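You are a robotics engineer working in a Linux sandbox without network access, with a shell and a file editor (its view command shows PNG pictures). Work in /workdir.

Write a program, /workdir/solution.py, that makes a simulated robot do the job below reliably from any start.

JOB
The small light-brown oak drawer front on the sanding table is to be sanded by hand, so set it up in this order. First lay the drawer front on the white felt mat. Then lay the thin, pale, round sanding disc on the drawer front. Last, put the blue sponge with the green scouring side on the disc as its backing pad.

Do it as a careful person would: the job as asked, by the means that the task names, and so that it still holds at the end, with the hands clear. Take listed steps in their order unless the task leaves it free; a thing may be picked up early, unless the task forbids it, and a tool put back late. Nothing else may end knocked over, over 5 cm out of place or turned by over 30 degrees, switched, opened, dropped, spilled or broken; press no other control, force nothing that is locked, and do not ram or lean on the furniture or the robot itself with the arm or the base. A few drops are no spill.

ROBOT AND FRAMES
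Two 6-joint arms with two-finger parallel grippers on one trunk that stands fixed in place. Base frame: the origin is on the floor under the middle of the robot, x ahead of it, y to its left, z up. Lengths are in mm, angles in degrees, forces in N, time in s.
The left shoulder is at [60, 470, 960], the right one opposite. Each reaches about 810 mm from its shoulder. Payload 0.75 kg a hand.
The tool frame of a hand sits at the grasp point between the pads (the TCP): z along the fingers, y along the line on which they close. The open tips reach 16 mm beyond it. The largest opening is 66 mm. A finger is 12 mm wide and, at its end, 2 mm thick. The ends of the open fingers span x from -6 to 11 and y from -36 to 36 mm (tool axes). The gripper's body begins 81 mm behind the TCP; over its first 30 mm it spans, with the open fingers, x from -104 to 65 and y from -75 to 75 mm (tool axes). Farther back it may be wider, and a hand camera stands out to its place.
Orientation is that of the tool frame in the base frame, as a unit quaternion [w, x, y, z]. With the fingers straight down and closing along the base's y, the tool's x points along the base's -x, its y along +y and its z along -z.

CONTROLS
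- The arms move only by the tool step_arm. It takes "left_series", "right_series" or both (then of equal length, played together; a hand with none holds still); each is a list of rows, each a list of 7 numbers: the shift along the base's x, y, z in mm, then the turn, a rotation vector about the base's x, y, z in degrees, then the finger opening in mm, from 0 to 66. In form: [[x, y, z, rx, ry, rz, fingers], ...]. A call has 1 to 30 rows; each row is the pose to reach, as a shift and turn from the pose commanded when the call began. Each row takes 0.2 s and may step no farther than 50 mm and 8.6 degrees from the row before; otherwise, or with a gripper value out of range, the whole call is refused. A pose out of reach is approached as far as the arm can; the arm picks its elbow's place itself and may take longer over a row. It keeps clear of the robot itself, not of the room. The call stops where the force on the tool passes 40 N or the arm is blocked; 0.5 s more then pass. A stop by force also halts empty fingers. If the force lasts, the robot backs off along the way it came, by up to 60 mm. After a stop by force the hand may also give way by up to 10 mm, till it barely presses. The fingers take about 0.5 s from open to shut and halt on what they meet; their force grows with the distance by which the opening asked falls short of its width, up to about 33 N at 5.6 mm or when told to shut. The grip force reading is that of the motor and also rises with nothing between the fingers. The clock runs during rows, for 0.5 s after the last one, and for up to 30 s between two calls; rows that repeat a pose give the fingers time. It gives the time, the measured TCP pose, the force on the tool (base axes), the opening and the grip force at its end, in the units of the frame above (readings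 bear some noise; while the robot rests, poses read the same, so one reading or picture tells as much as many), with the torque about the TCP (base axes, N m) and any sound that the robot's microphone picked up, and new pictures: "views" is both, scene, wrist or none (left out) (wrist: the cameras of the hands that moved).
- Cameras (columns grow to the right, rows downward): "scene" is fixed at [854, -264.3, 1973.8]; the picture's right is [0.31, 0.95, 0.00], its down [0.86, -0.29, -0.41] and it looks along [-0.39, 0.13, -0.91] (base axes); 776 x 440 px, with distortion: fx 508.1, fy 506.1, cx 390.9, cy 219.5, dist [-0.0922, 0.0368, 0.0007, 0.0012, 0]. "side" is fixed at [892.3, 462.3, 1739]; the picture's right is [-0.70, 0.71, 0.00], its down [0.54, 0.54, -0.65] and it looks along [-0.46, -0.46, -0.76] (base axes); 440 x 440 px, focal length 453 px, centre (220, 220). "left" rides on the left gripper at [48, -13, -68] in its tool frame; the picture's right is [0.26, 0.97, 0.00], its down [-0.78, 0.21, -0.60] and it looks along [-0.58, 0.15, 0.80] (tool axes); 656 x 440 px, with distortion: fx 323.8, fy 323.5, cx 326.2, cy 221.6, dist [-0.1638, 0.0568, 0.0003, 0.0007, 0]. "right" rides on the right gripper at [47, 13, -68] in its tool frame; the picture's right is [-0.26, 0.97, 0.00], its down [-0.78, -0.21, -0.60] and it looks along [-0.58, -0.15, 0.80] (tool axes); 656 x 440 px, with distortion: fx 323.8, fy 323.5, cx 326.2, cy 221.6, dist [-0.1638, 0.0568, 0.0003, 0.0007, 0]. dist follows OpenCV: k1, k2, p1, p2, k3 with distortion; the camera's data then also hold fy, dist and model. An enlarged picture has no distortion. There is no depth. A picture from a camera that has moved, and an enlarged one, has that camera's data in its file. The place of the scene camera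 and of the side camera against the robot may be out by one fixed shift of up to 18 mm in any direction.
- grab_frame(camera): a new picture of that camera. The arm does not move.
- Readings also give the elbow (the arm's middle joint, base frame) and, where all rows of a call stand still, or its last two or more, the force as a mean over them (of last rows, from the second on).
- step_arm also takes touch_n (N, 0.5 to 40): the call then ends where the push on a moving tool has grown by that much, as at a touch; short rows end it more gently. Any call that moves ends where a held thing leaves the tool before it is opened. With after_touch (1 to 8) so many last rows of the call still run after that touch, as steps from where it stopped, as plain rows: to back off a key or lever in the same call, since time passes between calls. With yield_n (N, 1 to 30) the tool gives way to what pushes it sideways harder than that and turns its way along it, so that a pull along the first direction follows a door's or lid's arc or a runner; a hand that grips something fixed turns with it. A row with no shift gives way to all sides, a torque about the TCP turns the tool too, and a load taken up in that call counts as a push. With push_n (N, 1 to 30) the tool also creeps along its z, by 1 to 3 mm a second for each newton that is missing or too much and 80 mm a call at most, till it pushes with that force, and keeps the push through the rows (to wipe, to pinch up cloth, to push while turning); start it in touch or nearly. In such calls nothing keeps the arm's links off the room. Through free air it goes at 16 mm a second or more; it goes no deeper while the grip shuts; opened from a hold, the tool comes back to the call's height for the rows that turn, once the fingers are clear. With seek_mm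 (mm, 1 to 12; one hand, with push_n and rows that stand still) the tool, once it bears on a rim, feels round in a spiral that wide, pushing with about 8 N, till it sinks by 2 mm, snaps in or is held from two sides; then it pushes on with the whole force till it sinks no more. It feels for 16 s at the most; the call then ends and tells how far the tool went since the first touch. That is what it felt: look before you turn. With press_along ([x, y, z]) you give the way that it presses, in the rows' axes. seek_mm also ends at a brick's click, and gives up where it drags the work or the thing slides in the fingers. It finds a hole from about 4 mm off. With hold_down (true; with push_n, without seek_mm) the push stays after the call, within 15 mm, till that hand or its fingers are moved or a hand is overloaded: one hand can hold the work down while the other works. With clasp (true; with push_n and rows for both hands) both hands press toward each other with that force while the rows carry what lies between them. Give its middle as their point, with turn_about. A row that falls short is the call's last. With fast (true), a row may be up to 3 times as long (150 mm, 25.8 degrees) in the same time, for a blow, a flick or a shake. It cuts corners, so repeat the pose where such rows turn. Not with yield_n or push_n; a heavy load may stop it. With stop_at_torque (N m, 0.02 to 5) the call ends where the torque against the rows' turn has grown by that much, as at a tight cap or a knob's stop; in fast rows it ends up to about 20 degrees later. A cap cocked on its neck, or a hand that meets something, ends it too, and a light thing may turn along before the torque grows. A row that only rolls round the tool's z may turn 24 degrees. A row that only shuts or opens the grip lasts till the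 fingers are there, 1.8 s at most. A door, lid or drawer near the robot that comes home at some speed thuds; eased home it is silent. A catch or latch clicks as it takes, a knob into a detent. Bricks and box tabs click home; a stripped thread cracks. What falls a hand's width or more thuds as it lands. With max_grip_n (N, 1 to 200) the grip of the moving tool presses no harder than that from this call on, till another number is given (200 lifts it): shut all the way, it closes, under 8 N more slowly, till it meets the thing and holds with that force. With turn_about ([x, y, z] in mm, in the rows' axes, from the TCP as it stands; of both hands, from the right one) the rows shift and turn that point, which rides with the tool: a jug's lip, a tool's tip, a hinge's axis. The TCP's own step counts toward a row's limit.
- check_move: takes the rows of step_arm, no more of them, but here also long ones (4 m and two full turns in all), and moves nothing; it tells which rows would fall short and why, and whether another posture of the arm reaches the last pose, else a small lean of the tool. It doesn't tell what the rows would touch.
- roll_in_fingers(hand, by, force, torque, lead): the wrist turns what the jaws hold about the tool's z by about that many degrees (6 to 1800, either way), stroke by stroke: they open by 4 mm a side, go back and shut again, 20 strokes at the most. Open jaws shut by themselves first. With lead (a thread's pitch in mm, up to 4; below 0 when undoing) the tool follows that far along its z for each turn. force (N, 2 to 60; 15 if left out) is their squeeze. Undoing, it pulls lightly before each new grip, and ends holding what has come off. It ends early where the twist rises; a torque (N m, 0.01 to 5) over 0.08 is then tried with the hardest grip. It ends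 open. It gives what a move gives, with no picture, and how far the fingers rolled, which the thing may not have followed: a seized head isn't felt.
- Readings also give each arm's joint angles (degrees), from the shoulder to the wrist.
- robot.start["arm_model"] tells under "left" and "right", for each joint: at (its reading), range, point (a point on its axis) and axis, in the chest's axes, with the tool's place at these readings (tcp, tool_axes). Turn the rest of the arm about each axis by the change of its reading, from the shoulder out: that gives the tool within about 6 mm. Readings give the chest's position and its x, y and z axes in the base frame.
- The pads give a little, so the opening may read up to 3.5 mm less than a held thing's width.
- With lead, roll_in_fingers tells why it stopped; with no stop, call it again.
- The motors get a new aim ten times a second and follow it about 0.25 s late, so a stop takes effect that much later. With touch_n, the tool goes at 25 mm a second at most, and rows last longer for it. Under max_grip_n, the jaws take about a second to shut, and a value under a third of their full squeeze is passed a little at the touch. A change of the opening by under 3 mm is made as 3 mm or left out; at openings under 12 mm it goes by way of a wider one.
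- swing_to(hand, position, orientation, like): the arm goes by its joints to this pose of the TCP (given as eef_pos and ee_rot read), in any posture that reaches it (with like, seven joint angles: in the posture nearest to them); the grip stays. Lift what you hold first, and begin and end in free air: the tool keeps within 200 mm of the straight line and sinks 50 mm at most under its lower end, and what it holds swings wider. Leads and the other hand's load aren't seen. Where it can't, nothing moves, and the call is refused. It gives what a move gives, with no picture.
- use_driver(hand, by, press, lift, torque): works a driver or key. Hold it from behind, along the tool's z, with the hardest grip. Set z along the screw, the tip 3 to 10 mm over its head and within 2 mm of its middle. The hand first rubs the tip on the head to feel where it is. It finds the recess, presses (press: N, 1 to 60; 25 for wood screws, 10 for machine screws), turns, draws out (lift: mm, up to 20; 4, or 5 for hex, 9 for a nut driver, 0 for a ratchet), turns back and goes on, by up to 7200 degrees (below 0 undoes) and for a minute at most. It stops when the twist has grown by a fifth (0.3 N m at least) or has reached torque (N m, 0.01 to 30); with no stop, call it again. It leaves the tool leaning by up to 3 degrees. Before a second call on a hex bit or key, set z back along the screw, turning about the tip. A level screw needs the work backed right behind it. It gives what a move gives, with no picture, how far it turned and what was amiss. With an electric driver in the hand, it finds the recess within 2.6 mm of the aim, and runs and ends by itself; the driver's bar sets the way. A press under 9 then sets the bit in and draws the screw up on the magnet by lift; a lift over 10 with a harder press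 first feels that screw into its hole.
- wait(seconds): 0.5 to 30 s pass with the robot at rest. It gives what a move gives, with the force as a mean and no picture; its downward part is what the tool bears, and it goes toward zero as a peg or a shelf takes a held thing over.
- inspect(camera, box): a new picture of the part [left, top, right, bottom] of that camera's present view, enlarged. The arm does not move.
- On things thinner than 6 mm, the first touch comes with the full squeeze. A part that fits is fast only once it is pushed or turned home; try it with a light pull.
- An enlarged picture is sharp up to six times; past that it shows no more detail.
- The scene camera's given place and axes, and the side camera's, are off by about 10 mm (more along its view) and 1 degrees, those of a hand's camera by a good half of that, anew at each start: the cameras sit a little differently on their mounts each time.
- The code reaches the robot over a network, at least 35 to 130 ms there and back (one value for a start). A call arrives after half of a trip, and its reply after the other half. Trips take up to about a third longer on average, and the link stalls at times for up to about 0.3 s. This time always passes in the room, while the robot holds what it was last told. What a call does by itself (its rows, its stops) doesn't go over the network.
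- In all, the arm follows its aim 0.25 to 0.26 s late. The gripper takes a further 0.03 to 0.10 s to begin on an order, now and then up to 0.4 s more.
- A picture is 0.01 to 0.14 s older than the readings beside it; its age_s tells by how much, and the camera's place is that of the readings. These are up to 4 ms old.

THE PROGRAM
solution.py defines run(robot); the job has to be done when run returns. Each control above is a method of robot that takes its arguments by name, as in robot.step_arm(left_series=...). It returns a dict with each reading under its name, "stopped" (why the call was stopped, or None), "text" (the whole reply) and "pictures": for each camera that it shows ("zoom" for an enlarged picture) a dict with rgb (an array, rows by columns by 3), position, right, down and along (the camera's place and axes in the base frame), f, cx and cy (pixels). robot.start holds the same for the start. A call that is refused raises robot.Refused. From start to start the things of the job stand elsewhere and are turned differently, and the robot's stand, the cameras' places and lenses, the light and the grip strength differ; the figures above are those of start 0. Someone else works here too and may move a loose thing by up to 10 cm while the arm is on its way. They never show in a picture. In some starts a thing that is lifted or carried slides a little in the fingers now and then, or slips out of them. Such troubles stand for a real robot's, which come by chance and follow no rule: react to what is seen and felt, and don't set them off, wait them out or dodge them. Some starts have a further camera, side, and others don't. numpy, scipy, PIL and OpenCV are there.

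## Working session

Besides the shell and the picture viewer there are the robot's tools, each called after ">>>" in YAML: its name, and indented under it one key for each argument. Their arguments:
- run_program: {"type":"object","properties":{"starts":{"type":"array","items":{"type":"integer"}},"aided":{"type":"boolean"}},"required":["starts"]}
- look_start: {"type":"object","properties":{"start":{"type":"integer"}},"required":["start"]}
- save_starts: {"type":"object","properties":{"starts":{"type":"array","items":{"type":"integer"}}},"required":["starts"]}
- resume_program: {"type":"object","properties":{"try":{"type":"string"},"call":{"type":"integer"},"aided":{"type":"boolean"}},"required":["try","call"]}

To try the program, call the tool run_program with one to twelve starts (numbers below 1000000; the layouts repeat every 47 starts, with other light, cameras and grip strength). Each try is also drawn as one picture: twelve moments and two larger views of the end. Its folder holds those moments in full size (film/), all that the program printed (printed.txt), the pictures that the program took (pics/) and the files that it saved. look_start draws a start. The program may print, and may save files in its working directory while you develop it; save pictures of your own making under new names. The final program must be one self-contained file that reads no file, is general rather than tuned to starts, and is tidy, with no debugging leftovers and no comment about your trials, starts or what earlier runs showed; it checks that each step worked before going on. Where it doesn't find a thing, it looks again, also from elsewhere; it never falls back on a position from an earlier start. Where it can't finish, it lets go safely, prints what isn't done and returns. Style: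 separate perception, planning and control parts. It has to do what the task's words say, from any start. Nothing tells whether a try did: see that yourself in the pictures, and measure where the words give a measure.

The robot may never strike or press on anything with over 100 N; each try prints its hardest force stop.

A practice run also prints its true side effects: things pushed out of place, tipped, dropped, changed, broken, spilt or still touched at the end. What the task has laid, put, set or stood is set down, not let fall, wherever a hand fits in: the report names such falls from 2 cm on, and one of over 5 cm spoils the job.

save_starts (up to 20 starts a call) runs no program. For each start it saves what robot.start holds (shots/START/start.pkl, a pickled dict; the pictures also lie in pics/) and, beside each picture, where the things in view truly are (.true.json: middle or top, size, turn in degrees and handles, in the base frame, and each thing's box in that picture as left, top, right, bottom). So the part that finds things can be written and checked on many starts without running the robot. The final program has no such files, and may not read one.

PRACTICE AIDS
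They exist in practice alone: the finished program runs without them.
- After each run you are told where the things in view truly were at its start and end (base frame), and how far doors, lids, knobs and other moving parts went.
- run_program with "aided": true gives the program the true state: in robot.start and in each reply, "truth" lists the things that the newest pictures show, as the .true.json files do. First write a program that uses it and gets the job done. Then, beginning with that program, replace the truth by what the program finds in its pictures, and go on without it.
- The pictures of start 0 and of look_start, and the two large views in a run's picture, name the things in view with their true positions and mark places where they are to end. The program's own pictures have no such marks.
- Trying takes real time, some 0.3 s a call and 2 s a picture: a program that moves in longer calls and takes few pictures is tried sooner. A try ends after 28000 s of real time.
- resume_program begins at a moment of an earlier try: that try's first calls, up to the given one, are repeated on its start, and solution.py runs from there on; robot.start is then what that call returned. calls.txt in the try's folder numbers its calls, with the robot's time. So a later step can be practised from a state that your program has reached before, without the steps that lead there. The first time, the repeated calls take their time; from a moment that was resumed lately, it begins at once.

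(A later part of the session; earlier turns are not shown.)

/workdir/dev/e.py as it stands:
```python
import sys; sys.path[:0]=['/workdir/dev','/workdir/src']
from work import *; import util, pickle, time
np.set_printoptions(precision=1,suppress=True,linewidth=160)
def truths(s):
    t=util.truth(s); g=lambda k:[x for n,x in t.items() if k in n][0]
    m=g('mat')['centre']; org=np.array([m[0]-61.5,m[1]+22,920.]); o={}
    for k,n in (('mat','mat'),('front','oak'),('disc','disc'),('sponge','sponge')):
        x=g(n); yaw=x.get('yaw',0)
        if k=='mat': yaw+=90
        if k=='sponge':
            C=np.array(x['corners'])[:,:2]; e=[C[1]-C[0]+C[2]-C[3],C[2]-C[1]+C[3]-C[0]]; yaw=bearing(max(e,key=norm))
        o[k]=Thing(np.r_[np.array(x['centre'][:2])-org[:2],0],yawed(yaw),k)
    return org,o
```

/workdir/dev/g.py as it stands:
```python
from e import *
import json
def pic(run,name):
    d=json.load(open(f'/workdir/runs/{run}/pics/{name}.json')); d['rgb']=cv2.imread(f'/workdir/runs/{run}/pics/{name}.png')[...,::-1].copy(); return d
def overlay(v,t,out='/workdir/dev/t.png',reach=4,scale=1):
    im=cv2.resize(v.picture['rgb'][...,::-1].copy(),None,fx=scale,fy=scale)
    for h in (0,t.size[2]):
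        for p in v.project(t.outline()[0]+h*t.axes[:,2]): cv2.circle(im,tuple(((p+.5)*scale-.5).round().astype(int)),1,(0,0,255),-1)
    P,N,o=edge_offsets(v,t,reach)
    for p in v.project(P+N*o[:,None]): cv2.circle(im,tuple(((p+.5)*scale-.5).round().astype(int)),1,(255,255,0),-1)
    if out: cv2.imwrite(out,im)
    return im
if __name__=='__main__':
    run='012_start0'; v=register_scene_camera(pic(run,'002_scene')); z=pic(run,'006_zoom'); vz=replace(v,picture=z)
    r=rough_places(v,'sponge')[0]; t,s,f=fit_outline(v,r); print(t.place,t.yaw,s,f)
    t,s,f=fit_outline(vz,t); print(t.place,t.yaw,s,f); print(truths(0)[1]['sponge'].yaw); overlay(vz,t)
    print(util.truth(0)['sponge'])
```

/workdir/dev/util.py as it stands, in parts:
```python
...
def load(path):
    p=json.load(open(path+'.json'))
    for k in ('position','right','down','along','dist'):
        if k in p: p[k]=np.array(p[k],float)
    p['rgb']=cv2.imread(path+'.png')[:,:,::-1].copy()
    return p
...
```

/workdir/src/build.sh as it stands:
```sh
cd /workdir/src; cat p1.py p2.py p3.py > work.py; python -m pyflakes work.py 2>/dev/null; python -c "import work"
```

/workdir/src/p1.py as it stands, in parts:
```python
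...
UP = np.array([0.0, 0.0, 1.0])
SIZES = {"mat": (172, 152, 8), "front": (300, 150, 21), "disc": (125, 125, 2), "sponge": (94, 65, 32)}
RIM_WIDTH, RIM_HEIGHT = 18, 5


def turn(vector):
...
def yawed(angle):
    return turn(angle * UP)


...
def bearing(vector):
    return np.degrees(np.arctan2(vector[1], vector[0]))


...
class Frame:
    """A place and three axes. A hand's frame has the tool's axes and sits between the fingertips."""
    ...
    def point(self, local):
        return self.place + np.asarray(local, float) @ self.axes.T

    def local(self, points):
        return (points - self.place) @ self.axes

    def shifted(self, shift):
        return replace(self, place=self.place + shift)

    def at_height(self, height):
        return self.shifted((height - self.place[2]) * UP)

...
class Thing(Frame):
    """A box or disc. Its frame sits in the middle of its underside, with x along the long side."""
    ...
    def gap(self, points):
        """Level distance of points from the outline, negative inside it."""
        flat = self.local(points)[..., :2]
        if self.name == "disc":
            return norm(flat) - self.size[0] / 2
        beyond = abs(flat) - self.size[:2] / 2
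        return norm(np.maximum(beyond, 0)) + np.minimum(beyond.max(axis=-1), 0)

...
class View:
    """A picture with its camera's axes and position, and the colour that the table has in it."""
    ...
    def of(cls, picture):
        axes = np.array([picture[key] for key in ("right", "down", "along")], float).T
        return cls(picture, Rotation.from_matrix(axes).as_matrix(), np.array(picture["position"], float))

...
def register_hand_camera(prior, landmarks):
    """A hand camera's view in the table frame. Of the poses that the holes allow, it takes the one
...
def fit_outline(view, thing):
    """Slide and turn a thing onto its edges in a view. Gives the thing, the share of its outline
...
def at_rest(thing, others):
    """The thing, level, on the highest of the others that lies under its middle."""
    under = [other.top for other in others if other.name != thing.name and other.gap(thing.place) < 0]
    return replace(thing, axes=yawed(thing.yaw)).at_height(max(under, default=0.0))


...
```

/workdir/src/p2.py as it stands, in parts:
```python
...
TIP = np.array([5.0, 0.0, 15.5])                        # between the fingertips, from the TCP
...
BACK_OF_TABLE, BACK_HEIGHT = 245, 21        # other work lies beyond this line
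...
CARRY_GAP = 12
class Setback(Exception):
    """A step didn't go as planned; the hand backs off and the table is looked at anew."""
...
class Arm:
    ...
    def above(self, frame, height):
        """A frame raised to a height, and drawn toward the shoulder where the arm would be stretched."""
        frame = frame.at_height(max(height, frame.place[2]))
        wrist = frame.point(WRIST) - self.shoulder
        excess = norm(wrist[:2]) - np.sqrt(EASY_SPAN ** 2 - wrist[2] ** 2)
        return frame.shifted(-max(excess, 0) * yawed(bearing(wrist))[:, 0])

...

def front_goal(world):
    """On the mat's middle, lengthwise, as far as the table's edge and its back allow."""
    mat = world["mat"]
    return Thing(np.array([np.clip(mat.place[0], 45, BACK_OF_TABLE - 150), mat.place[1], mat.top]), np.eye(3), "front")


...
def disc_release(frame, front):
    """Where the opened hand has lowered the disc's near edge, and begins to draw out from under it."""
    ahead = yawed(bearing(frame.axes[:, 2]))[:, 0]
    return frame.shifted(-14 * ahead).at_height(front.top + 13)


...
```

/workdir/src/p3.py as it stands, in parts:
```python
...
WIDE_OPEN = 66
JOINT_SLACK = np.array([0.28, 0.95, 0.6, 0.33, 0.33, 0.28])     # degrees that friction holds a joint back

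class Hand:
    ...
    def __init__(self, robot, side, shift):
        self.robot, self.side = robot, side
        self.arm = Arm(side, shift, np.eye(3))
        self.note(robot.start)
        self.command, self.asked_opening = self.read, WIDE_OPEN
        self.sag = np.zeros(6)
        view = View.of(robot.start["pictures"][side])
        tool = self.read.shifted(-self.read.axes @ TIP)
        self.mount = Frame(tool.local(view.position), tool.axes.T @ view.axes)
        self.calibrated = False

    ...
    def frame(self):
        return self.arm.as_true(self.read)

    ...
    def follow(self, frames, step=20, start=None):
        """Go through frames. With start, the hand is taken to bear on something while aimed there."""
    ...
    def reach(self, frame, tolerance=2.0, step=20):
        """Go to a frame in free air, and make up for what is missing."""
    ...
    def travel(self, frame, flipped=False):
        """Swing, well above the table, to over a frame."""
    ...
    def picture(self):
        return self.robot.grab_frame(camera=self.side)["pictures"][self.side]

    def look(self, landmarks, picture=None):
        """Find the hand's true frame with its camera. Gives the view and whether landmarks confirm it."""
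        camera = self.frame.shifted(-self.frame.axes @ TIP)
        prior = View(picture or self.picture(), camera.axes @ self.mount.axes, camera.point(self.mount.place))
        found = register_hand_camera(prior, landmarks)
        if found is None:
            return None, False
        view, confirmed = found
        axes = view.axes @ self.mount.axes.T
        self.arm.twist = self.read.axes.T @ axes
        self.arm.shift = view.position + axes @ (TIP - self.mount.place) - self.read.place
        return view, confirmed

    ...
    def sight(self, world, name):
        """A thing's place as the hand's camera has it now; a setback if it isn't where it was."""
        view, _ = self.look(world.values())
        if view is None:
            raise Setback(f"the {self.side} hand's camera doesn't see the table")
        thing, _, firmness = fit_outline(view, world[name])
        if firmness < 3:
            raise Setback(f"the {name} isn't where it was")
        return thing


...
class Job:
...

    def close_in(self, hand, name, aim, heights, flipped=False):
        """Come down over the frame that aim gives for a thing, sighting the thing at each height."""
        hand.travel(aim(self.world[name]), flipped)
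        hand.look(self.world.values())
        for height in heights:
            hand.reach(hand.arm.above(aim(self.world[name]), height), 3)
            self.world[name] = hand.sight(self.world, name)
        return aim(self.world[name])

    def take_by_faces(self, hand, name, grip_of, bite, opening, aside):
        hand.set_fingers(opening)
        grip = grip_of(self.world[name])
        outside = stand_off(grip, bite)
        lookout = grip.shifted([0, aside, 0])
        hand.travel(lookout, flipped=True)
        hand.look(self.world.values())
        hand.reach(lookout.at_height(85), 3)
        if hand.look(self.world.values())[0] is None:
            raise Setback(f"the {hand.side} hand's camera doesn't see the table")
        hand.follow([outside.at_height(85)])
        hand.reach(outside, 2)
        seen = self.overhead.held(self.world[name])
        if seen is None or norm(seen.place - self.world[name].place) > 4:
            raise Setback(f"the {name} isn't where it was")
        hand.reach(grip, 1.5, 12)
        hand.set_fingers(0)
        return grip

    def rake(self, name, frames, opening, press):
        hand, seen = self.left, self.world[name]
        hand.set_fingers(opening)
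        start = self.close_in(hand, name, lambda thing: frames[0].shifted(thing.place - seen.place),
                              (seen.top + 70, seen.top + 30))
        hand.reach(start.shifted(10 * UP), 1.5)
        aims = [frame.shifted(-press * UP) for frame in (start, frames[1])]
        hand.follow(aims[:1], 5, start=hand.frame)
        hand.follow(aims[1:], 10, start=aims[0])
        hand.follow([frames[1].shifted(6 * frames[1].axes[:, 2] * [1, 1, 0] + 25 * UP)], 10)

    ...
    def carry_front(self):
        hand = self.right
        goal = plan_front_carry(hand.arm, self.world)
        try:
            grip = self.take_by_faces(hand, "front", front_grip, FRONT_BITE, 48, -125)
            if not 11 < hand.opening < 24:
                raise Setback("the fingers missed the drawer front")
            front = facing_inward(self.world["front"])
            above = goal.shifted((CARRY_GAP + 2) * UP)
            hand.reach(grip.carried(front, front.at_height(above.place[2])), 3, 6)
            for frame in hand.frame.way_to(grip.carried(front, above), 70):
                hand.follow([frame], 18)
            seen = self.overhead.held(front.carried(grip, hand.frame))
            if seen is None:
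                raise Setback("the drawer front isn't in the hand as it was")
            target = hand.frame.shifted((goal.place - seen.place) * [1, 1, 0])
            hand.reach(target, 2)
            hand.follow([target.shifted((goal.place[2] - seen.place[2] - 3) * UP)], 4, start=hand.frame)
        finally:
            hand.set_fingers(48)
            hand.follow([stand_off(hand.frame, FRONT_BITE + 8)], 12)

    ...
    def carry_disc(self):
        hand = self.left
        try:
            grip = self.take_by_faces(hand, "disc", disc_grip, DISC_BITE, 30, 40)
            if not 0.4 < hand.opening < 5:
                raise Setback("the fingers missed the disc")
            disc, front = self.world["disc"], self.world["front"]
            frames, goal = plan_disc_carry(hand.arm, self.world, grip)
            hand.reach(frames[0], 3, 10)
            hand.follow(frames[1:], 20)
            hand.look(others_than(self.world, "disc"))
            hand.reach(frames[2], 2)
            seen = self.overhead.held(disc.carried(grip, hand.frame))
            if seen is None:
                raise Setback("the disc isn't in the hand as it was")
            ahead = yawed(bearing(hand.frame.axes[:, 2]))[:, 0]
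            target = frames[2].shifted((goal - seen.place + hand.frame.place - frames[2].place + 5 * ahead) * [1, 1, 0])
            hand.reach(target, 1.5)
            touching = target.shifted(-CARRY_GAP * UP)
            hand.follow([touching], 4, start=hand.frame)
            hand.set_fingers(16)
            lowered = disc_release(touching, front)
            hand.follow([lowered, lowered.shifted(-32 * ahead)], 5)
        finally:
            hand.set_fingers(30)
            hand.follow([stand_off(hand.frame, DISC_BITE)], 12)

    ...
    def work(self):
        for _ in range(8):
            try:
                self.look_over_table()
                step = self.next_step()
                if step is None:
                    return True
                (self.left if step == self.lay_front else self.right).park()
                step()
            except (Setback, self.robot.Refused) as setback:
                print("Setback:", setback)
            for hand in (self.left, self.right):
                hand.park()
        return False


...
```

```bash
cd /workdir/runs/014_start0; sed -n 6,85p dbg.txt | cut -c1-170
```

```text
  travel #7 t3.1 l tip [-178.3  415.1  183. ] op 65.9 gf 0.1 F [9.7, -0.8, 9.0] q [  0 -23 101   0 103   0] 
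  travel #8 t5.1 r tip [  19.2 -279.4  123.6] op 65.9 gf 0.0 F [-20.5, -12.7, -9.7] q [31 26 53 -3 98 31] 
  fingers (66,) #9 t6.3 r tip [  19.6 -279.1  123.8] op 65.9 gf 0.1 F [-19.4, -12.1, -10.5] q [31 26 53 -3 98 31]
  look #10 True True dp [-1.  -0.5  0.4] dR [-2.   1.1  3. ]
STEP drag_front #10 t6.3
  fingers (42,) #11 t8.0 r tip [  31.9 -282.9  127.5] op 42.0 gf 0.0 F [-20.8, -13.0, -10.9] q [31 26 53 -2 98 31]
  travel #12 t9.2 r tip [  92.9 -337.1  127.2] op 42.0 gf 0.1 F [0.6, 0.8, 6.4] q [24 26 54 -5 89 12] 
  look #13 True True dp [-0.6 -0.9 -0.1] dR [-2.1  0.6  3.3]
  reach 1 err [ 1.  -0.4 -1. ] #14 t10.4 r tip [ 106.6 -334.3  110. ] op 42.0 gf 0.0 F [-23.2, -9.9, -9.6] q [23 29 52 -5 88 11]
  look #15 True True dp [-0.7 -0.7  0.1] dR [-2.2  0.5  3.4]
  sight front [ 101.  -266.3    0. ] yaw 8.5 0.33 7.0 true [ 103.5 -265. ] z[ 0. 21.] yaw 8.0 tilt 0
  reach 1 err [-1.5  2.4 -0.3] #16 t11.6 r tip [ 109.2 -329.1   70.7] op 42.0 gf 0.0 F [4.6, 1.8, 6.9] q [24 29 59 -6 80 13]
  look #17 True True dp [-0.8 -1.1 -0.2] dR [-2.3  0.6  3.4]
  sight front [ 100.7 -266.5    0. ] yaw 8.8 0.31 9.0 true [ 103.5 -265. ] z[ 0. 21.] yaw 8.0 tilt 0
  reach 7 err [ 0.8 -2.1  1.6] #24 t17.7 r tip [ 111.6 -333.8   30.7] op 42.0 gf 0.0 F [-15.1, -5.9, -4.1] q [23 29 66 -6 73 13]
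  follow C err [-0.3  2.9  4.2] #25 t19.1 r tip [ 110.5 -328.8   19.2] op 42.0 gf 0.2 F [5.2, 2.2, 7.1] q [24 29 69 -5 70 13]
  fingers (0,) #26 t20.4 r tip [ 110.6 -329.2   18.9] op 17.7 gf 33.5 F [-1.1, -0.5, 6.2] q [24 29 69 -5 70 13]
  follow C err [ 1.6 -4.8  0.5] #27 t23.4 r tip [  69.6 -278.8   19.6] op 17.7 gf 33.3 F [24.2, 12.3, 2.7] q [32 28 71 -9 72 31]
  fingers (42,) #28 t24.8 r tip [  66.7 -274.8   19.1] op 41.6 gf 0.1 F [20.3, 12.1, 1.4] q [32 28 71 -9 72 31]
  follow   err [-0.6  1.6 -0.6] #29 t26.2 r tip [  66.2 -273.2   58.5] op 41.6 gf 0.1 F [-1.7, -1.2, -10.3] q [32 27 65 -9 79 30]
  follow   err [0.2 0.5 1.2] #30 t27.4 r tip [  60.8 -276.2  131.2] op 41.6 gf 0.0 F [-19.1, -13.1, -12.4] q [32 27 51 -8 92 28]
  travel #31 t29.2 r tip [-163.9 -527.4  186.2] op 41.6 gf 0.0 F [12.4, 1.5, 7.5] q [  3 -23 101  -3 102  -1] 
SURVEY #31-36 t29.2
    mat [ 60.9 -21.8   0. ] yaw 0.0 true [ 61.5 -22. ] z[0. 8.] yaw -90.0 tilt 90
    front [  73.2 -212.8    0. ] yaw -1.2 true [  73.5 -212. ] z[ 0. 21.] yaw -1.0 tilt 0
    disc [166.6 150.8   0. ] yaw -90.0 true [166.5 150. ] z[0. 2.] yaw -77.0 tilt 0
    sponge [105.2 297.4   0. ] yaw -61.8 true [105.5 296. ] z[32.] yaw None tilt None
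STEP carry_front #36 t29.2
  fingers (48,) #37 t31.5 r tip [-165.6 -528.2  185.4] op 47.7 gf 0.1 F [9.0, 1.3, 4.0] q [  2 -23 101  -2 102  -2]
  travel #38 t35.6 r tip [ -30.2 -335.1  130. ] op 47.7 gf 0.0 F [3.4, 0.6, 7.5] q [  54   -4  141   61  -68 -130] 
  look #39 True True dp [  0.9 -10.5  -3.7] dR [-1.7  1.9  3.4]
  reach 1 err [-1.2  2.1 -0.3] #40 t37.1 r tip [ -33.  -333.5   84.7] op 47.7 gf 0.0 F [3.3, 2.4, 8.3] q [  56    5  142   58  -74 -121]
  look #41 True True dp [  0.6 -11.   -3. ] dR [-1.5  2.   3.3]
  follow   err [ 0.8 -2.3  1.3] #42 t39.3 r tip [ -94.  -211.6   86.3] op 47.7 gf 0.1 F [-1.9, -13.4, 4.6] q [  77   16  123   79  -82 -133]
  reach 4 err [-0.  -1.5  0.5] #46 t43.2 r tip [ -94.8 -210.8    8.5] op 47.7 gf 0.1 F [2.2, 5.9, -1.6] q [  77   30  123   77  -85 -120]
  held #47 front [  73.2 -212.8    0. ] yaw -1.2 exp [  73.2 -212.8    0. ] 0.86 32.0 true [  73.5 -212. ] z[ 0. 21.] yaw -1.0 tilt 0
  reach 1 err [-0.3  0.1  0.5] #48 t45.1 r tip [ -32.1 -210.5    8.5] op 47.7 gf 0.0 F [-6.3, -12.0, 4.8] q [  67   31  119   68  -80 -121]
  fingers (0,) #49 t46.5 r tip [ -30.5 -210.6    6.4] op 16.1 gf 33.6 F [-6.1, -11.4, 5.6] q [  67   32  118   68  -79 -121]
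  reach 2 err [0.2 1.  1.5] #51 t49.2 r tip [ -31.6 -209.6   31.5] op 16.1 gf 33.3 F [-0.7, -2.4, -16.6] q [  67   28  119   68  -78 -124]
  follow   err [-2.  -2.6  4.2] #52 t50.6 r tip [ -37.8 -149.6   35.2] op 16.1 gf 32.7 F [-4.9, -16.9, -0.4] q [  71   33  106   73  -78 -132]
  follow   err [-0.1  0.5 -1.1] #53 t52.0 r tip [-40.  -83.9  29.4] op 16.0 gf 33.4 F [-6.1, -18.5, -0.2] q [  74   42   89   77  -77 -141]
  follow   err [ 0.1 -2.3 -1.7] #54 t53.3 r tip [-44.  -24.2  28.3] op 16.0 gf 33.2 F [-6.7, -24.1, 0.4] q [  76   51   70   80  -77 -151]
  held #55 front [ 55.8 -20.5  19.9] yaw 0.6 exp [ 61.  -24.5  19.9] 0.95 40.0 true [ 55.5 -21. ] z[17. 46.] yaw 0.0 tilt 2
  reach 7 err [ 2.4 -1.4 -0.8] #62 t59.3 r tip [-36.5 -26.9  27.5] op 16.0 gf 33.1 F [-1.0, -6.3, -7.9] q [  75   51   70   80  -76 -151]
  follow C err [-2.   2.3  3.3] #63 t60.7 r tip [-41.  -23.3  16.7] op 16.0 gf 33.1 F [-4.5, -21.9, 3.0] q [  76   53   70   79  -77 -149]
  fingers (48,) #64 t62.1 r tip [-41.4 -21.   21.6] op 48.1 gf 0.0 F [-3.0, -15.1, 3.0] q [  76   53   70   78  -77 -149]
  follow   err [-3.   2.9  4.4] #65 t63.9 r tip [-115.3  -18.7   26. ] op 48.1 gf 0.0 F [4.2, 22.9, -8.9] q [  84   50   75   81  -84 -148]
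  follow   err [0.8 0.7 0.7] #66 t65.2 r tip [-114.5  -17.9  130.7] op 48.1 gf 0.1 F [-0.8, -2.3, -8.5] q [  84   40   72   83  -82 -161]
  travel #67 t69.6 r tip [-163.6 -536.7  182.6] op 48.1 gf 0.2 F [12.9, 1.6, 8.0] q [  2 -24 102  -2 101  -2] 
SURVEY #67-76 t69.6
    mat [ 60.9 -21.8   0. ] yaw 0.0 true [ 61.5 -22. ] z[-1.  7.] yaw -90.0 tilt 90
    front [ 60.4 -20.1   8. ] yaw 0.6 true [ 59.5 -20. ] z[ 5. 26.] yaw 1.0 tilt 0
    disc [166.6 150.9   0. ] yaw -90.0 true [166.5 150. ] z[0. 2.] yaw -77.0 tilt 0
    sponge [105.2 297.5   0. ] yaw -61.8 true [105.5 296. ] z[32.] yaw None tilt None
  travel #77 t72.9 l tip [ 15.6 167.3 122.9] op 65.9 gf 0.1 F [-18.4, 12.7, -8.7] q [32 26 53 -2 98 31] 
  fingers (66,) #78 t74.1 l tip [ 16.2 167.  123. ] op 65.9 gf 0.1 F [-17.2, 11.6, -8.0] q [32 26 53 -3 98 31]
  look #79 True True dp [ 0.4 -1.6  1.1] dR [-1.  -2.7  2.1]
STEP rake #79 t74.1
  fingers (40,) #80 t75.8 l tip [ 29.3 160.7 127.8] op 40.1 gf 0.1 F [-10.0, 6.0, -2.9] q [32 26 53 -3 98 32]
  travel #81 t77.4 l tip [208.  165.9 117.4] op 40.1 gf 0.1 F [-23.7, 11.7, -8.2] q [ 28  35  48 -20  61  33] 
  look #82 False False dp [ 0.4 -1.6  1.1] dR [-1.  -2.7  2.1]
  reach 1 err [-0.5  1.  -1.9] #83 t78.7 l tip [232.2 157.4  70.1] op 40.1 gf 0.0 F [-23.3, 11.4, -4.5] q [ 28  40  50 -22  53  36]
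  look #84 False False dp [ 0.4 -1.6  1.1] dR [-1.  -2.7  2.1]
PRINT #84 Setback: the left hand's camera doesn't see the table
  follow   err [ 0.5 -0.7 -4.4] #85 t80.0 l tip [213.3 167.  125.6] op 40.1 gf 0.1 F [-2.5, 0.4, -9.5] q [ 28  35  47 -20  60  33]
  travel #86 t81.8 l tip [-162.8  411.2  187.5] op 40.1 gf 0.0 F [10.9, -1.5, 7.6] q [ -1 -21 100   1 105   1] 
SURVEY #86-95 t81.8
    mat [ 60.9 -21.8   0. ] yaw 0.0 true [ 61.5 -22. ] z[-1.  7.] yaw -90.0 tilt 90
    front [ 60.4 -20.1   8. ] yaw 0.6 true [ 59.5 -20. ] z[ 5. 26.] yaw 1.0 tilt 0
    disc [166.6 150.9   0. ] yaw -90.0 true [166.5 150. ] z[0. 2.] yaw -77.0 tilt 0
    sponge [105.2 297.5   0. ] yaw -61.8 true [105.5 296. ] z[32.] yaw None tilt None
STEP rake #95 t81.8
  fingers (40,) #96 t84.7 l tip [-163.8  411.5  187. ] op 40.1 gf 0.0 F [9.2, -1.6, 6.0] q [ -1 -21 100   1 105   1]
  travel #97 t86.6 l tip [209.2 170.5 118. ] op 40.1 gf 0.1 F [-22.6, 12.0, -7.8] q [ 27  35  49 -20  61  34] 
  look #98 False False dp [ 0.4 -1.6  1.1] dR [-1.  -2.7  2.1]
  reach 1 err [ 1.  -0.3 -0.8] #99 t87.9 l tip [233.7 156.1  71.2] op 40.1 gf 0.0 F [-24.9, 12.6, -5.2] q [ 28  41  48 -21  54  36]
  look #100 False False dp [ 0.4 -1.6  1.1] dR [-1.  -2.7  2.1]
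PRINT #100 Setback: the left hand's camera doesn't see the table
  follow   err [-0.  -0.9 -5.8] #101 t89.2 l tip [212.2 166.8 124.2] op 40.1 gf 0.2 F [0.2, -1.1, -7.3] q [ 28  35  48 -20  59  33]
  travel #102 t91.2 l tip [-162.8  410.9  187.2] op 40.1 gf 0.0 F [10.4, -0.9, 6.7] q [ -1 -21 100   1 105   2] 
```

```bash
cd /workdir/dev; cat > mv.py <<'E'
from g import *
import glob
np.set_printoptions(precision=2,suppress=True,linewidth=200,formatter={'float':lambda x:f'{x:5.2f}'})
run=glob.glob('/workdir/runs/'+sys.argv[1]+'*')[0]; L=pickle.load(open(run+'/log.pkl','rb')); a,b=map(int,sys.argv[2:4])
prev=None; calls={c[0]:c for c in L['calls']}
for side,n,d,c,err,q,lead in L['moves']:
    if a<=n<=b:
        print(n,len(calls[n][2][side+'_series']),'err',err,'dq',q-prev[0] if prev else '','dcmd',q+lead-prev[0]-prev[1] if prev else '','lead',lead)
    prev=(q,lead)
E
python mv.py 014 16 25; python mv.py 014 42 46;  python mv.py 014 52 63
```

```text
16 2 err [-1.51  2.44 -0.31] dq [ 0.54  0.05  7.54 -0.49 -7.65  1.38] dcmd [ 0.57  0.18  8.46 -0.37 -7.51  1.46] lead [-0.03 -0.39  0.44  0.19 -0.47 -0.03]
18 3 err [ 0.57 -1.84 -0.08] dq [-0.82  0.61  6.85  0.68 -7.36 -0.34] dcmd [-0.92  0.48  7.11  0.39 -7.65 -0.41] lead [-0.13 -0.52  0.69 -0.10 -0.76 -0.10]
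19 1 err [-1.37  2.64 -3.77] dq [ 0.70  0.06  0.63 -0.48 -0.66  0.27] dcmd [ 1.01 -2.03  0.26 -0.67 -0.30  0.38] lead [ 0.19 -2.61  0.33 -0.28 -0.40  0.01]
20 1 err [-0.20 -2.54 -1.76] dq [-0.46 -0.08 -0.26 -0.23  0.54 -0.10] dcmd [-0.80 -0.19 -1.57 -0.18  1.02 -0.15] lead [-0.16 -2.72 -0.98 -0.23  0.08 -0.05]
21 1 err [-0.11  3.19  1.91] dq [ 0.49 -0.22 -0.25  0.17 -0.30  0.09] dcmd [ 0.78 -0.11 -0.10  0.49 -0.84  0.19] lead [ 0.14 -2.61 -0.83  0.09 -0.45  0.05]
22 1 err [ 1.27 -2.66  0.22] dq [-0.45  0.04  0.25 -0.47 -0.04 -0.11] dcmd [-0.83  1.90  1.20 -0.49  0.66 -0.11] lead [-0.24 -0.75  0.11  0.07  0.24  0.05]
23 1 err [-1.56  2.69  0.62] dq [ 0.28 -0.07 -0.02  0.96  0.17  0.19] dcmd [ 0.74 -0.23 -1.20  1.00  0.16  0.15] lead [ 0.22 -0.91 -1.06  0.12  0.24  0.01]
24 1 err [ 0.83 -2.06  1.63] dq [-0.20  0.10 -0.30 -0.94  0.25 -0.05] dcmd [-0.54  0.30 -0.01 -1.27 -0.35 -0.39] lead [-0.12 -0.71 -0.77 -0.22 -0.37 -0.33]
25 4 err [-0.26  2.87  4.20] dq [ 0.30 -0.03  2.30  0.50 -2.92  0.44] dcmd [ 0.54  0.44  3.16  0.90 -2.72  0.64] lead [ 0.13 -0.23  0.08  0.18 -0.17 -0.13]
42 7 err [ 0.78 -2.32  1.33] dq [20.72 10.99 -19.52 20.21 -7.78 -12.74] dcmd [20.89 11.46 -20.88 20.59 -7.94 -12.80] lead [ 0.13  0.10 -1.12  0.01 -0.21 -0.04]
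43 4 err [ 1.04  4.09 -0.50] dq [ 0.09 13.53 -0.52 -2.20 -2.54 13.57] dcmd [ 0.17 13.32  0.03 -2.43 -3.00 13.88] lead [ 0.21 -0.11 -0.57 -0.22 -0.67  0.27]
44 1 err [ 0.17 -3.33 -1.90] dq [-0.03 -0.09  0.94  0.62 -0.63 -0.21] dcmd [ 0.03 -2.12  1.74  1.09 -0.46 -0.81] lead [ 0.27 -2.14  0.22  0.25 -0.49 -0.33]
45 1 err [ 0.42  2.22  0.47] dq [ 0.10 -0.12 -0.71 -0.34  0.42 -0.43] dcmd [ 0.11 -0.13 -1.60 -0.85  0.83  0.14] lead [ 0.29 -2.15 -0.66 -0.26 -0.08  0.24]
46 1 err [-0.02 -1.52  0.48] dq [-0.00 -0.05  0.41  0.34 -0.48  0.70] dcmd [-0.23  0.91  1.51  0.66 -0.90  0.39] lead [ 0.06 -1.19  0.44  0.06 -0.50 -0.07]
52 4 err [-2.01 -2.57  4.22] dq [ 4.09  5.52 -13.15  5.09  0.34 -7.99] dcmd [ 4.40  8.35 -13.72  5.20  1.09 -8.50] lead [ 0.06 -0.52 -1.65 -0.92 -0.24 -0.47]
53 4 err [-0.09  0.52 -1.06] dq [ 2.79  8.66 -16.61  3.43  0.63 -8.99] dcmd [ 2.76  8.55 -16.47  3.27  0.52 -8.84] lead [ 0.03 -0.63 -1.51 -1.08 -0.35 -0.32]
54 4 err [ 0.11 -2.31 -1.67] dq [ 2.23  9.24 -18.94  3.60  0.31 -10.35] dcmd [ 2.28  9.45 -19.56  3.45  0.36 -10.59] lead [ 0.08 -0.42 -2.13 -1.23 -0.30 -0.56]
56 1 err [ 2.59 -1.19  1.58] dq [-0.81  0.12 -0.58 -0.04  0.27 -0.08] dcmd [-1.13 -1.09  0.79 -0.98  0.48  0.65] lead [-0.23 -1.63 -0.76 -2.16 -0.09  0.17]
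57 1 err [-3.24  3.66  2.23] dq [ 0.64 -0.01  0.04 -0.34  0.12  0.10] dcmd [ 0.80 -0.83  0.61 -0.28  0.21  0.18] lead [-0.07 -2.44 -0.20 -2.10 -0.00  0.24]
58 1 err [ 3.13 -0.96 -0.41] dq [-0.74 -0.02  0.45 -0.06  0.28  0.21] dcmd [-0.96 -0.12  0.56  0.54  0.06  0.00] lead [-0.29 -2.55 -0.08 -1.50 -0.23  0.04]
59 1 err [-2.64  1.85 -0.54] dq [ 0.64  0.04  0.08 -0.04 -0.30 -0.18] dcmd [ 0.90 -0.10  0.12  0.13 -0.63 -0.49] lead [-0.02 -2.69 -0.05 -1.34 -0.56 -0.28]
60 1 err [ 3.02 -1.61 -0.91] dq [-0.62 -0.01 -0.07  0.18  0.16  0.01] dcmd [-0.85 -0.14 -0.34  0.16  0.66  0.39] lead [-0.25 -2.82 -0.32 -1.35 -0.06  0.11]
61 1 err [-2.03  1.56 -0.89] dq [ 0.55 -0.08  0.19 -0.10  0.03  0.07] dcmd [ 0.89 -0.13  0.38 -0.37 -0.52 -0.02] lead [ 0.09 -2.87 -0.13 -1.62 -0.62  0.02]
62 1 err [ 2.43 -1.36 -0.79] dq [-0.50 -0.01  0.01 -0.04  0.03  0.02] dcmd [-0.78  0.41 -1.12  0.34 -0.10 -0.20] lead [-0.19 -2.44 -1.27 -1.24 -0.74 -0.19]
63 4 err [-2.03  2.28  3.32] dq [ 0.51  1.47 -0.37 -0.50 -0.34  1.32] dcmd [ 0.84  3.17 -0.33 -0.88 -0.38  1.91] lead [ 0.14 -0.74 -1.23 -1.62 -0.78  0.39]
```

```bash
cd /workdir; python - <<'E'
p1=open('src/p1.py').read(); p2=open('src/p2.py').read(); p3=open('src/p3.py').read()
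def rep(s,a,b):
    assert s.count(a)==1,(s.count(a),a); return s.replace(a,b)
p3=rep(p3,"[0.28, 0.95, 0.6, 0.33, 0.33, 0.28]","[0.14, 0.95, 0.55, 0.2, 0.26, 0.12]")
p3=rep(p3,'''        prior = View(picture or self.picture(), camera.axes @ self.mount.axes, camera.point(self.mount.place))
        found = register_hand_camera(prior, landmarks)
        if found is None:
            return None, False
        view, confirmed = found
''','''        self.view = replace(self.view, picture=picture or self.picture(), axes=camera.axes @ self.mount.axes,
                            position=camera.point(self.mount.place))
        found = register_hand_camera(self.view, landmarks)
        if found is None:
            return None, False
        view, confirmed = found
        self.view = view
''')
p3=rep(p3,'''        view = View.of(robot.start["pictures"][side])
        tool = self.read.shifted(-self.read.axes @ TIP)
        self.mount = Frame(tool.local(view.position), tool.axes.T @ view.axes)
''','''        self.view = View.of(robot.start["pictures"][side])
        tool = self.read.shifted(-self.read.axes @ TIP)
        self.mount = Frame(tool.local(self.view.position), tool.axes.T @ self.view.axes)
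''')
p3=rep(p3,'''        view, _ = self.look(world.values())
        if view is None:
            raise Setback(f"the {self.side} hand's camera doesn't see the table")
        thing, _, firmness = fit_outline(view, world[name])
''','''        self.look(world.values())
        thing, _, firmness = fit_outline(self.view, world[name])
''')
p3=rep(p3,'''    def close_in(self, hand, name, aim, heights, flipped=False):
        """Come down over the frame that aim gives for a thing, sighting the thing at each height."""
        hand.travel(aim(self.world[name]), flipped)
        hand.look(self.world.values())
''','''    def close_in(self, hand, name, aim, heights):
        """Come down over the frame that aim gives for a thing, sighting the thing at each height."""
        hand.travel(lookout(aim(self.world[name]), self.world[name]))
        self.world[name] = hand.sight(self.world, name)
''')
p3=rep(p3,'''        lookout = grip.shifted([0, aside, 0])
        hand.travel(lookout, flipped=True)
        hand.look(self.world.values())
        hand.reach(lookout.at_height(85), 3)
''','''        beside = grip.shifted([0, aside, 0])
        hand.travel(beside, flipped=True)
        hand.look(self.world.values())
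        hand.reach(beside.at_height(85), 3)
''')
p3=rep(p3,'''        start = self.close_in(hand, name, lambda thing: frames[0].shifted(thing.place - seen.place),
                              (seen.top + 70, seen.top + 30))
        hand.reach(start.shifted(10 * UP), 1.5)
''','''        self.close_in(hand, name, lambda thing: lookout(frames[0], thing), [seen.top + 60])
        start = frames[0].shifted(self.world[name].place - seen.place)
        hand.follow([hand.arm.above(start, seen.top + 35)])
        hand.reach(start.shifted(10 * UP), 1.5)
''')
p2=rep(p2,'''def front_goal(world):''','''def ahead_of(frame):
    """The level direction in which a hand points or, with its fingers straight down, its camera looks."""
    return yawed(bearing(frame.axes[:, 2] - 0.1 * frame.axes[:, 0] * frame.axes[2, 2] ** 2))[:, 0]


def lookout(frame, thing):
    """A hand's frame drawn back till its camera has a thing and the table round it in view."""
    ahead = ahead_of(frame)
    return frame.shifted(min(0, (thing.place - frame.place) @ ahead - 50) * ahead)


def front_goal(world):''')
p2=rep(p2,'''    ahead = yawed(bearing(frame.axes[:, 2]))[:, 0]
    return frame.shifted(-14 * ahead)''','''    return frame.shifted(-14 * ahead_of(frame))''')
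p3=rep(p3,"ahead = yawed(bearing(hand.frame.axes[:, 2]))[:, 0]","ahead = ahead_of(hand.frame)")
p1=rep(p1,'''    under = [other.top for other in others if other.name != thing.name and other.gap(thing.place) < 0]''','''    under = [other.top - MAT_GIVE * (other.name == "mat" and thing.name == "front")
             for other in others if other.name != thing.name and other.gap(thing.place) < 0]''')
p1=rep(p1,"RIM_WIDTH, RIM_HEIGHT = 18, 5\n","RIM_WIDTH, RIM_HEIGHT = 18, 5\nMAT_GIVE = 2.5      # how far the front sinks into the felt\n")
p2=rep(p2,'''    return Thing(np.array([np.clip(mat.place[0], 45, BACK_OF_TABLE - 150), mat.place[1], mat.top]), np.eye(3), "front")''','''    place = [np.clip(mat.place[0], 45, BACK_OF_TABLE - 150), mat.place[1], mat.top - MAT_GIVE]
    return Thing(np.array(place), np.eye(3), "front")''')
p3=rep(p3,"above = goal.shifted((CARRY_GAP + 2) * UP)","above = goal.shifted((CARRY_GAP + 4) * UP)")
open('src/p1.py','w').write(p1); open('src/p2.py','w').write(p2); open('src/p3.py','w').write(p3)
E
sed -i 's/for _ in range(8):/for _ in range(7):/' src/p3.py; sh src/build.sh
```

```text
(no output)
```

>>> run_program:
  starts: [0]
  aided: true

```text
start 0: the program ran to its end; ended at 214 s after 228 calls; force stops 1, the hardest at 40 N; side effects: wipe sponge tipped; filter new was pushed out of place; picture: runs/015_start0/film.png
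truly, at the start (base frame, mm): oak drawer front middle [552.0, -208.0, 930.0], turned 8.0 degrees; clean filter mat middle [510.0, 35.0, 924.0], turned -90.0 degrees; new P240 sanding disc middle [615.0, 207.0, 921.0], turned -77.0 degrees; sponge middle [554.0, 353.0, 936.0]; emergency stop middle [688.0, -791.0, 870.0], slid to 0.0 (shut 0.0, open 6.0); zone selector middle [670.0, -826.0, 859.0], turned to 0.0 degrees (shut 0.0, open 90.0); vacuum selector middle [628.0, -887.0, 855.0], turned to 0.0 degrees (shut 0.0, open 60.0); yellow reset button middle [651.0, -859.0, 853.0], slid to -0.0 (shut 0.0, open 4.0); red stop button middle [610.0, -918.0, 849.0], slid to -0.0 (shut 0.0, open 4.0); green start button middle [590.0, -949.0, 847.0], slid to -0.0 (shut 0.0, open 4.0)
truly, at the end (base frame, mm): oak drawer front middle [491.0, 35.0, 936.0], turned 1.0 degrees; clean filter mat middle [447.0, 62.0, 923.0], turned -95.0 degrees; new P240 sanding disc middle [484.0, 42.0, 946.0], turned -140.0 degrees; sponge middle [496.0, 49.0, 980.0]
truly, parts that move: emergency stop slides from 0 (shut) to 6 (open) mm: 0 at the start, 0 to 0 on the way, 0 at the end; zone selector turns from 0 (shut) to 90 (open) degrees: 0 at the start, 0 to 0 on the way, 0 at the end; vacuum selector turns from 0 (shut) to 60 (open) degrees: 0 at the start, 0 to 0 on the way, 0 at the end; yellow reset button slides from 0 (shut) to 4 (open) mm: -0 at the start, -0 to -0 on the way, -0 at the end; red stop button slides from 0 (shut) to 4 (open) mm: -0 at the start, -0 to -0 on the way, -0 at the end; green start button slides from 0 (shut) to 4 (open) mm: -0 at the start, -0 to -0 on the way, -0 at the end; fan filter louvre turns from 0 (shut) to 80 (open) degrees: -0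 at the start, -0 to -0 on the way, -0 at the end; sander switch slides from 0 (shut) to 10 (open) mm: 0 at the start, 0 to 0 on the way, 0 at the end
Setback: right hand stopped in row 1 (right hand): the force on the tool passed its limit at 40 N (the readings are fro
Setback: can't find the sponge
Not done.
```

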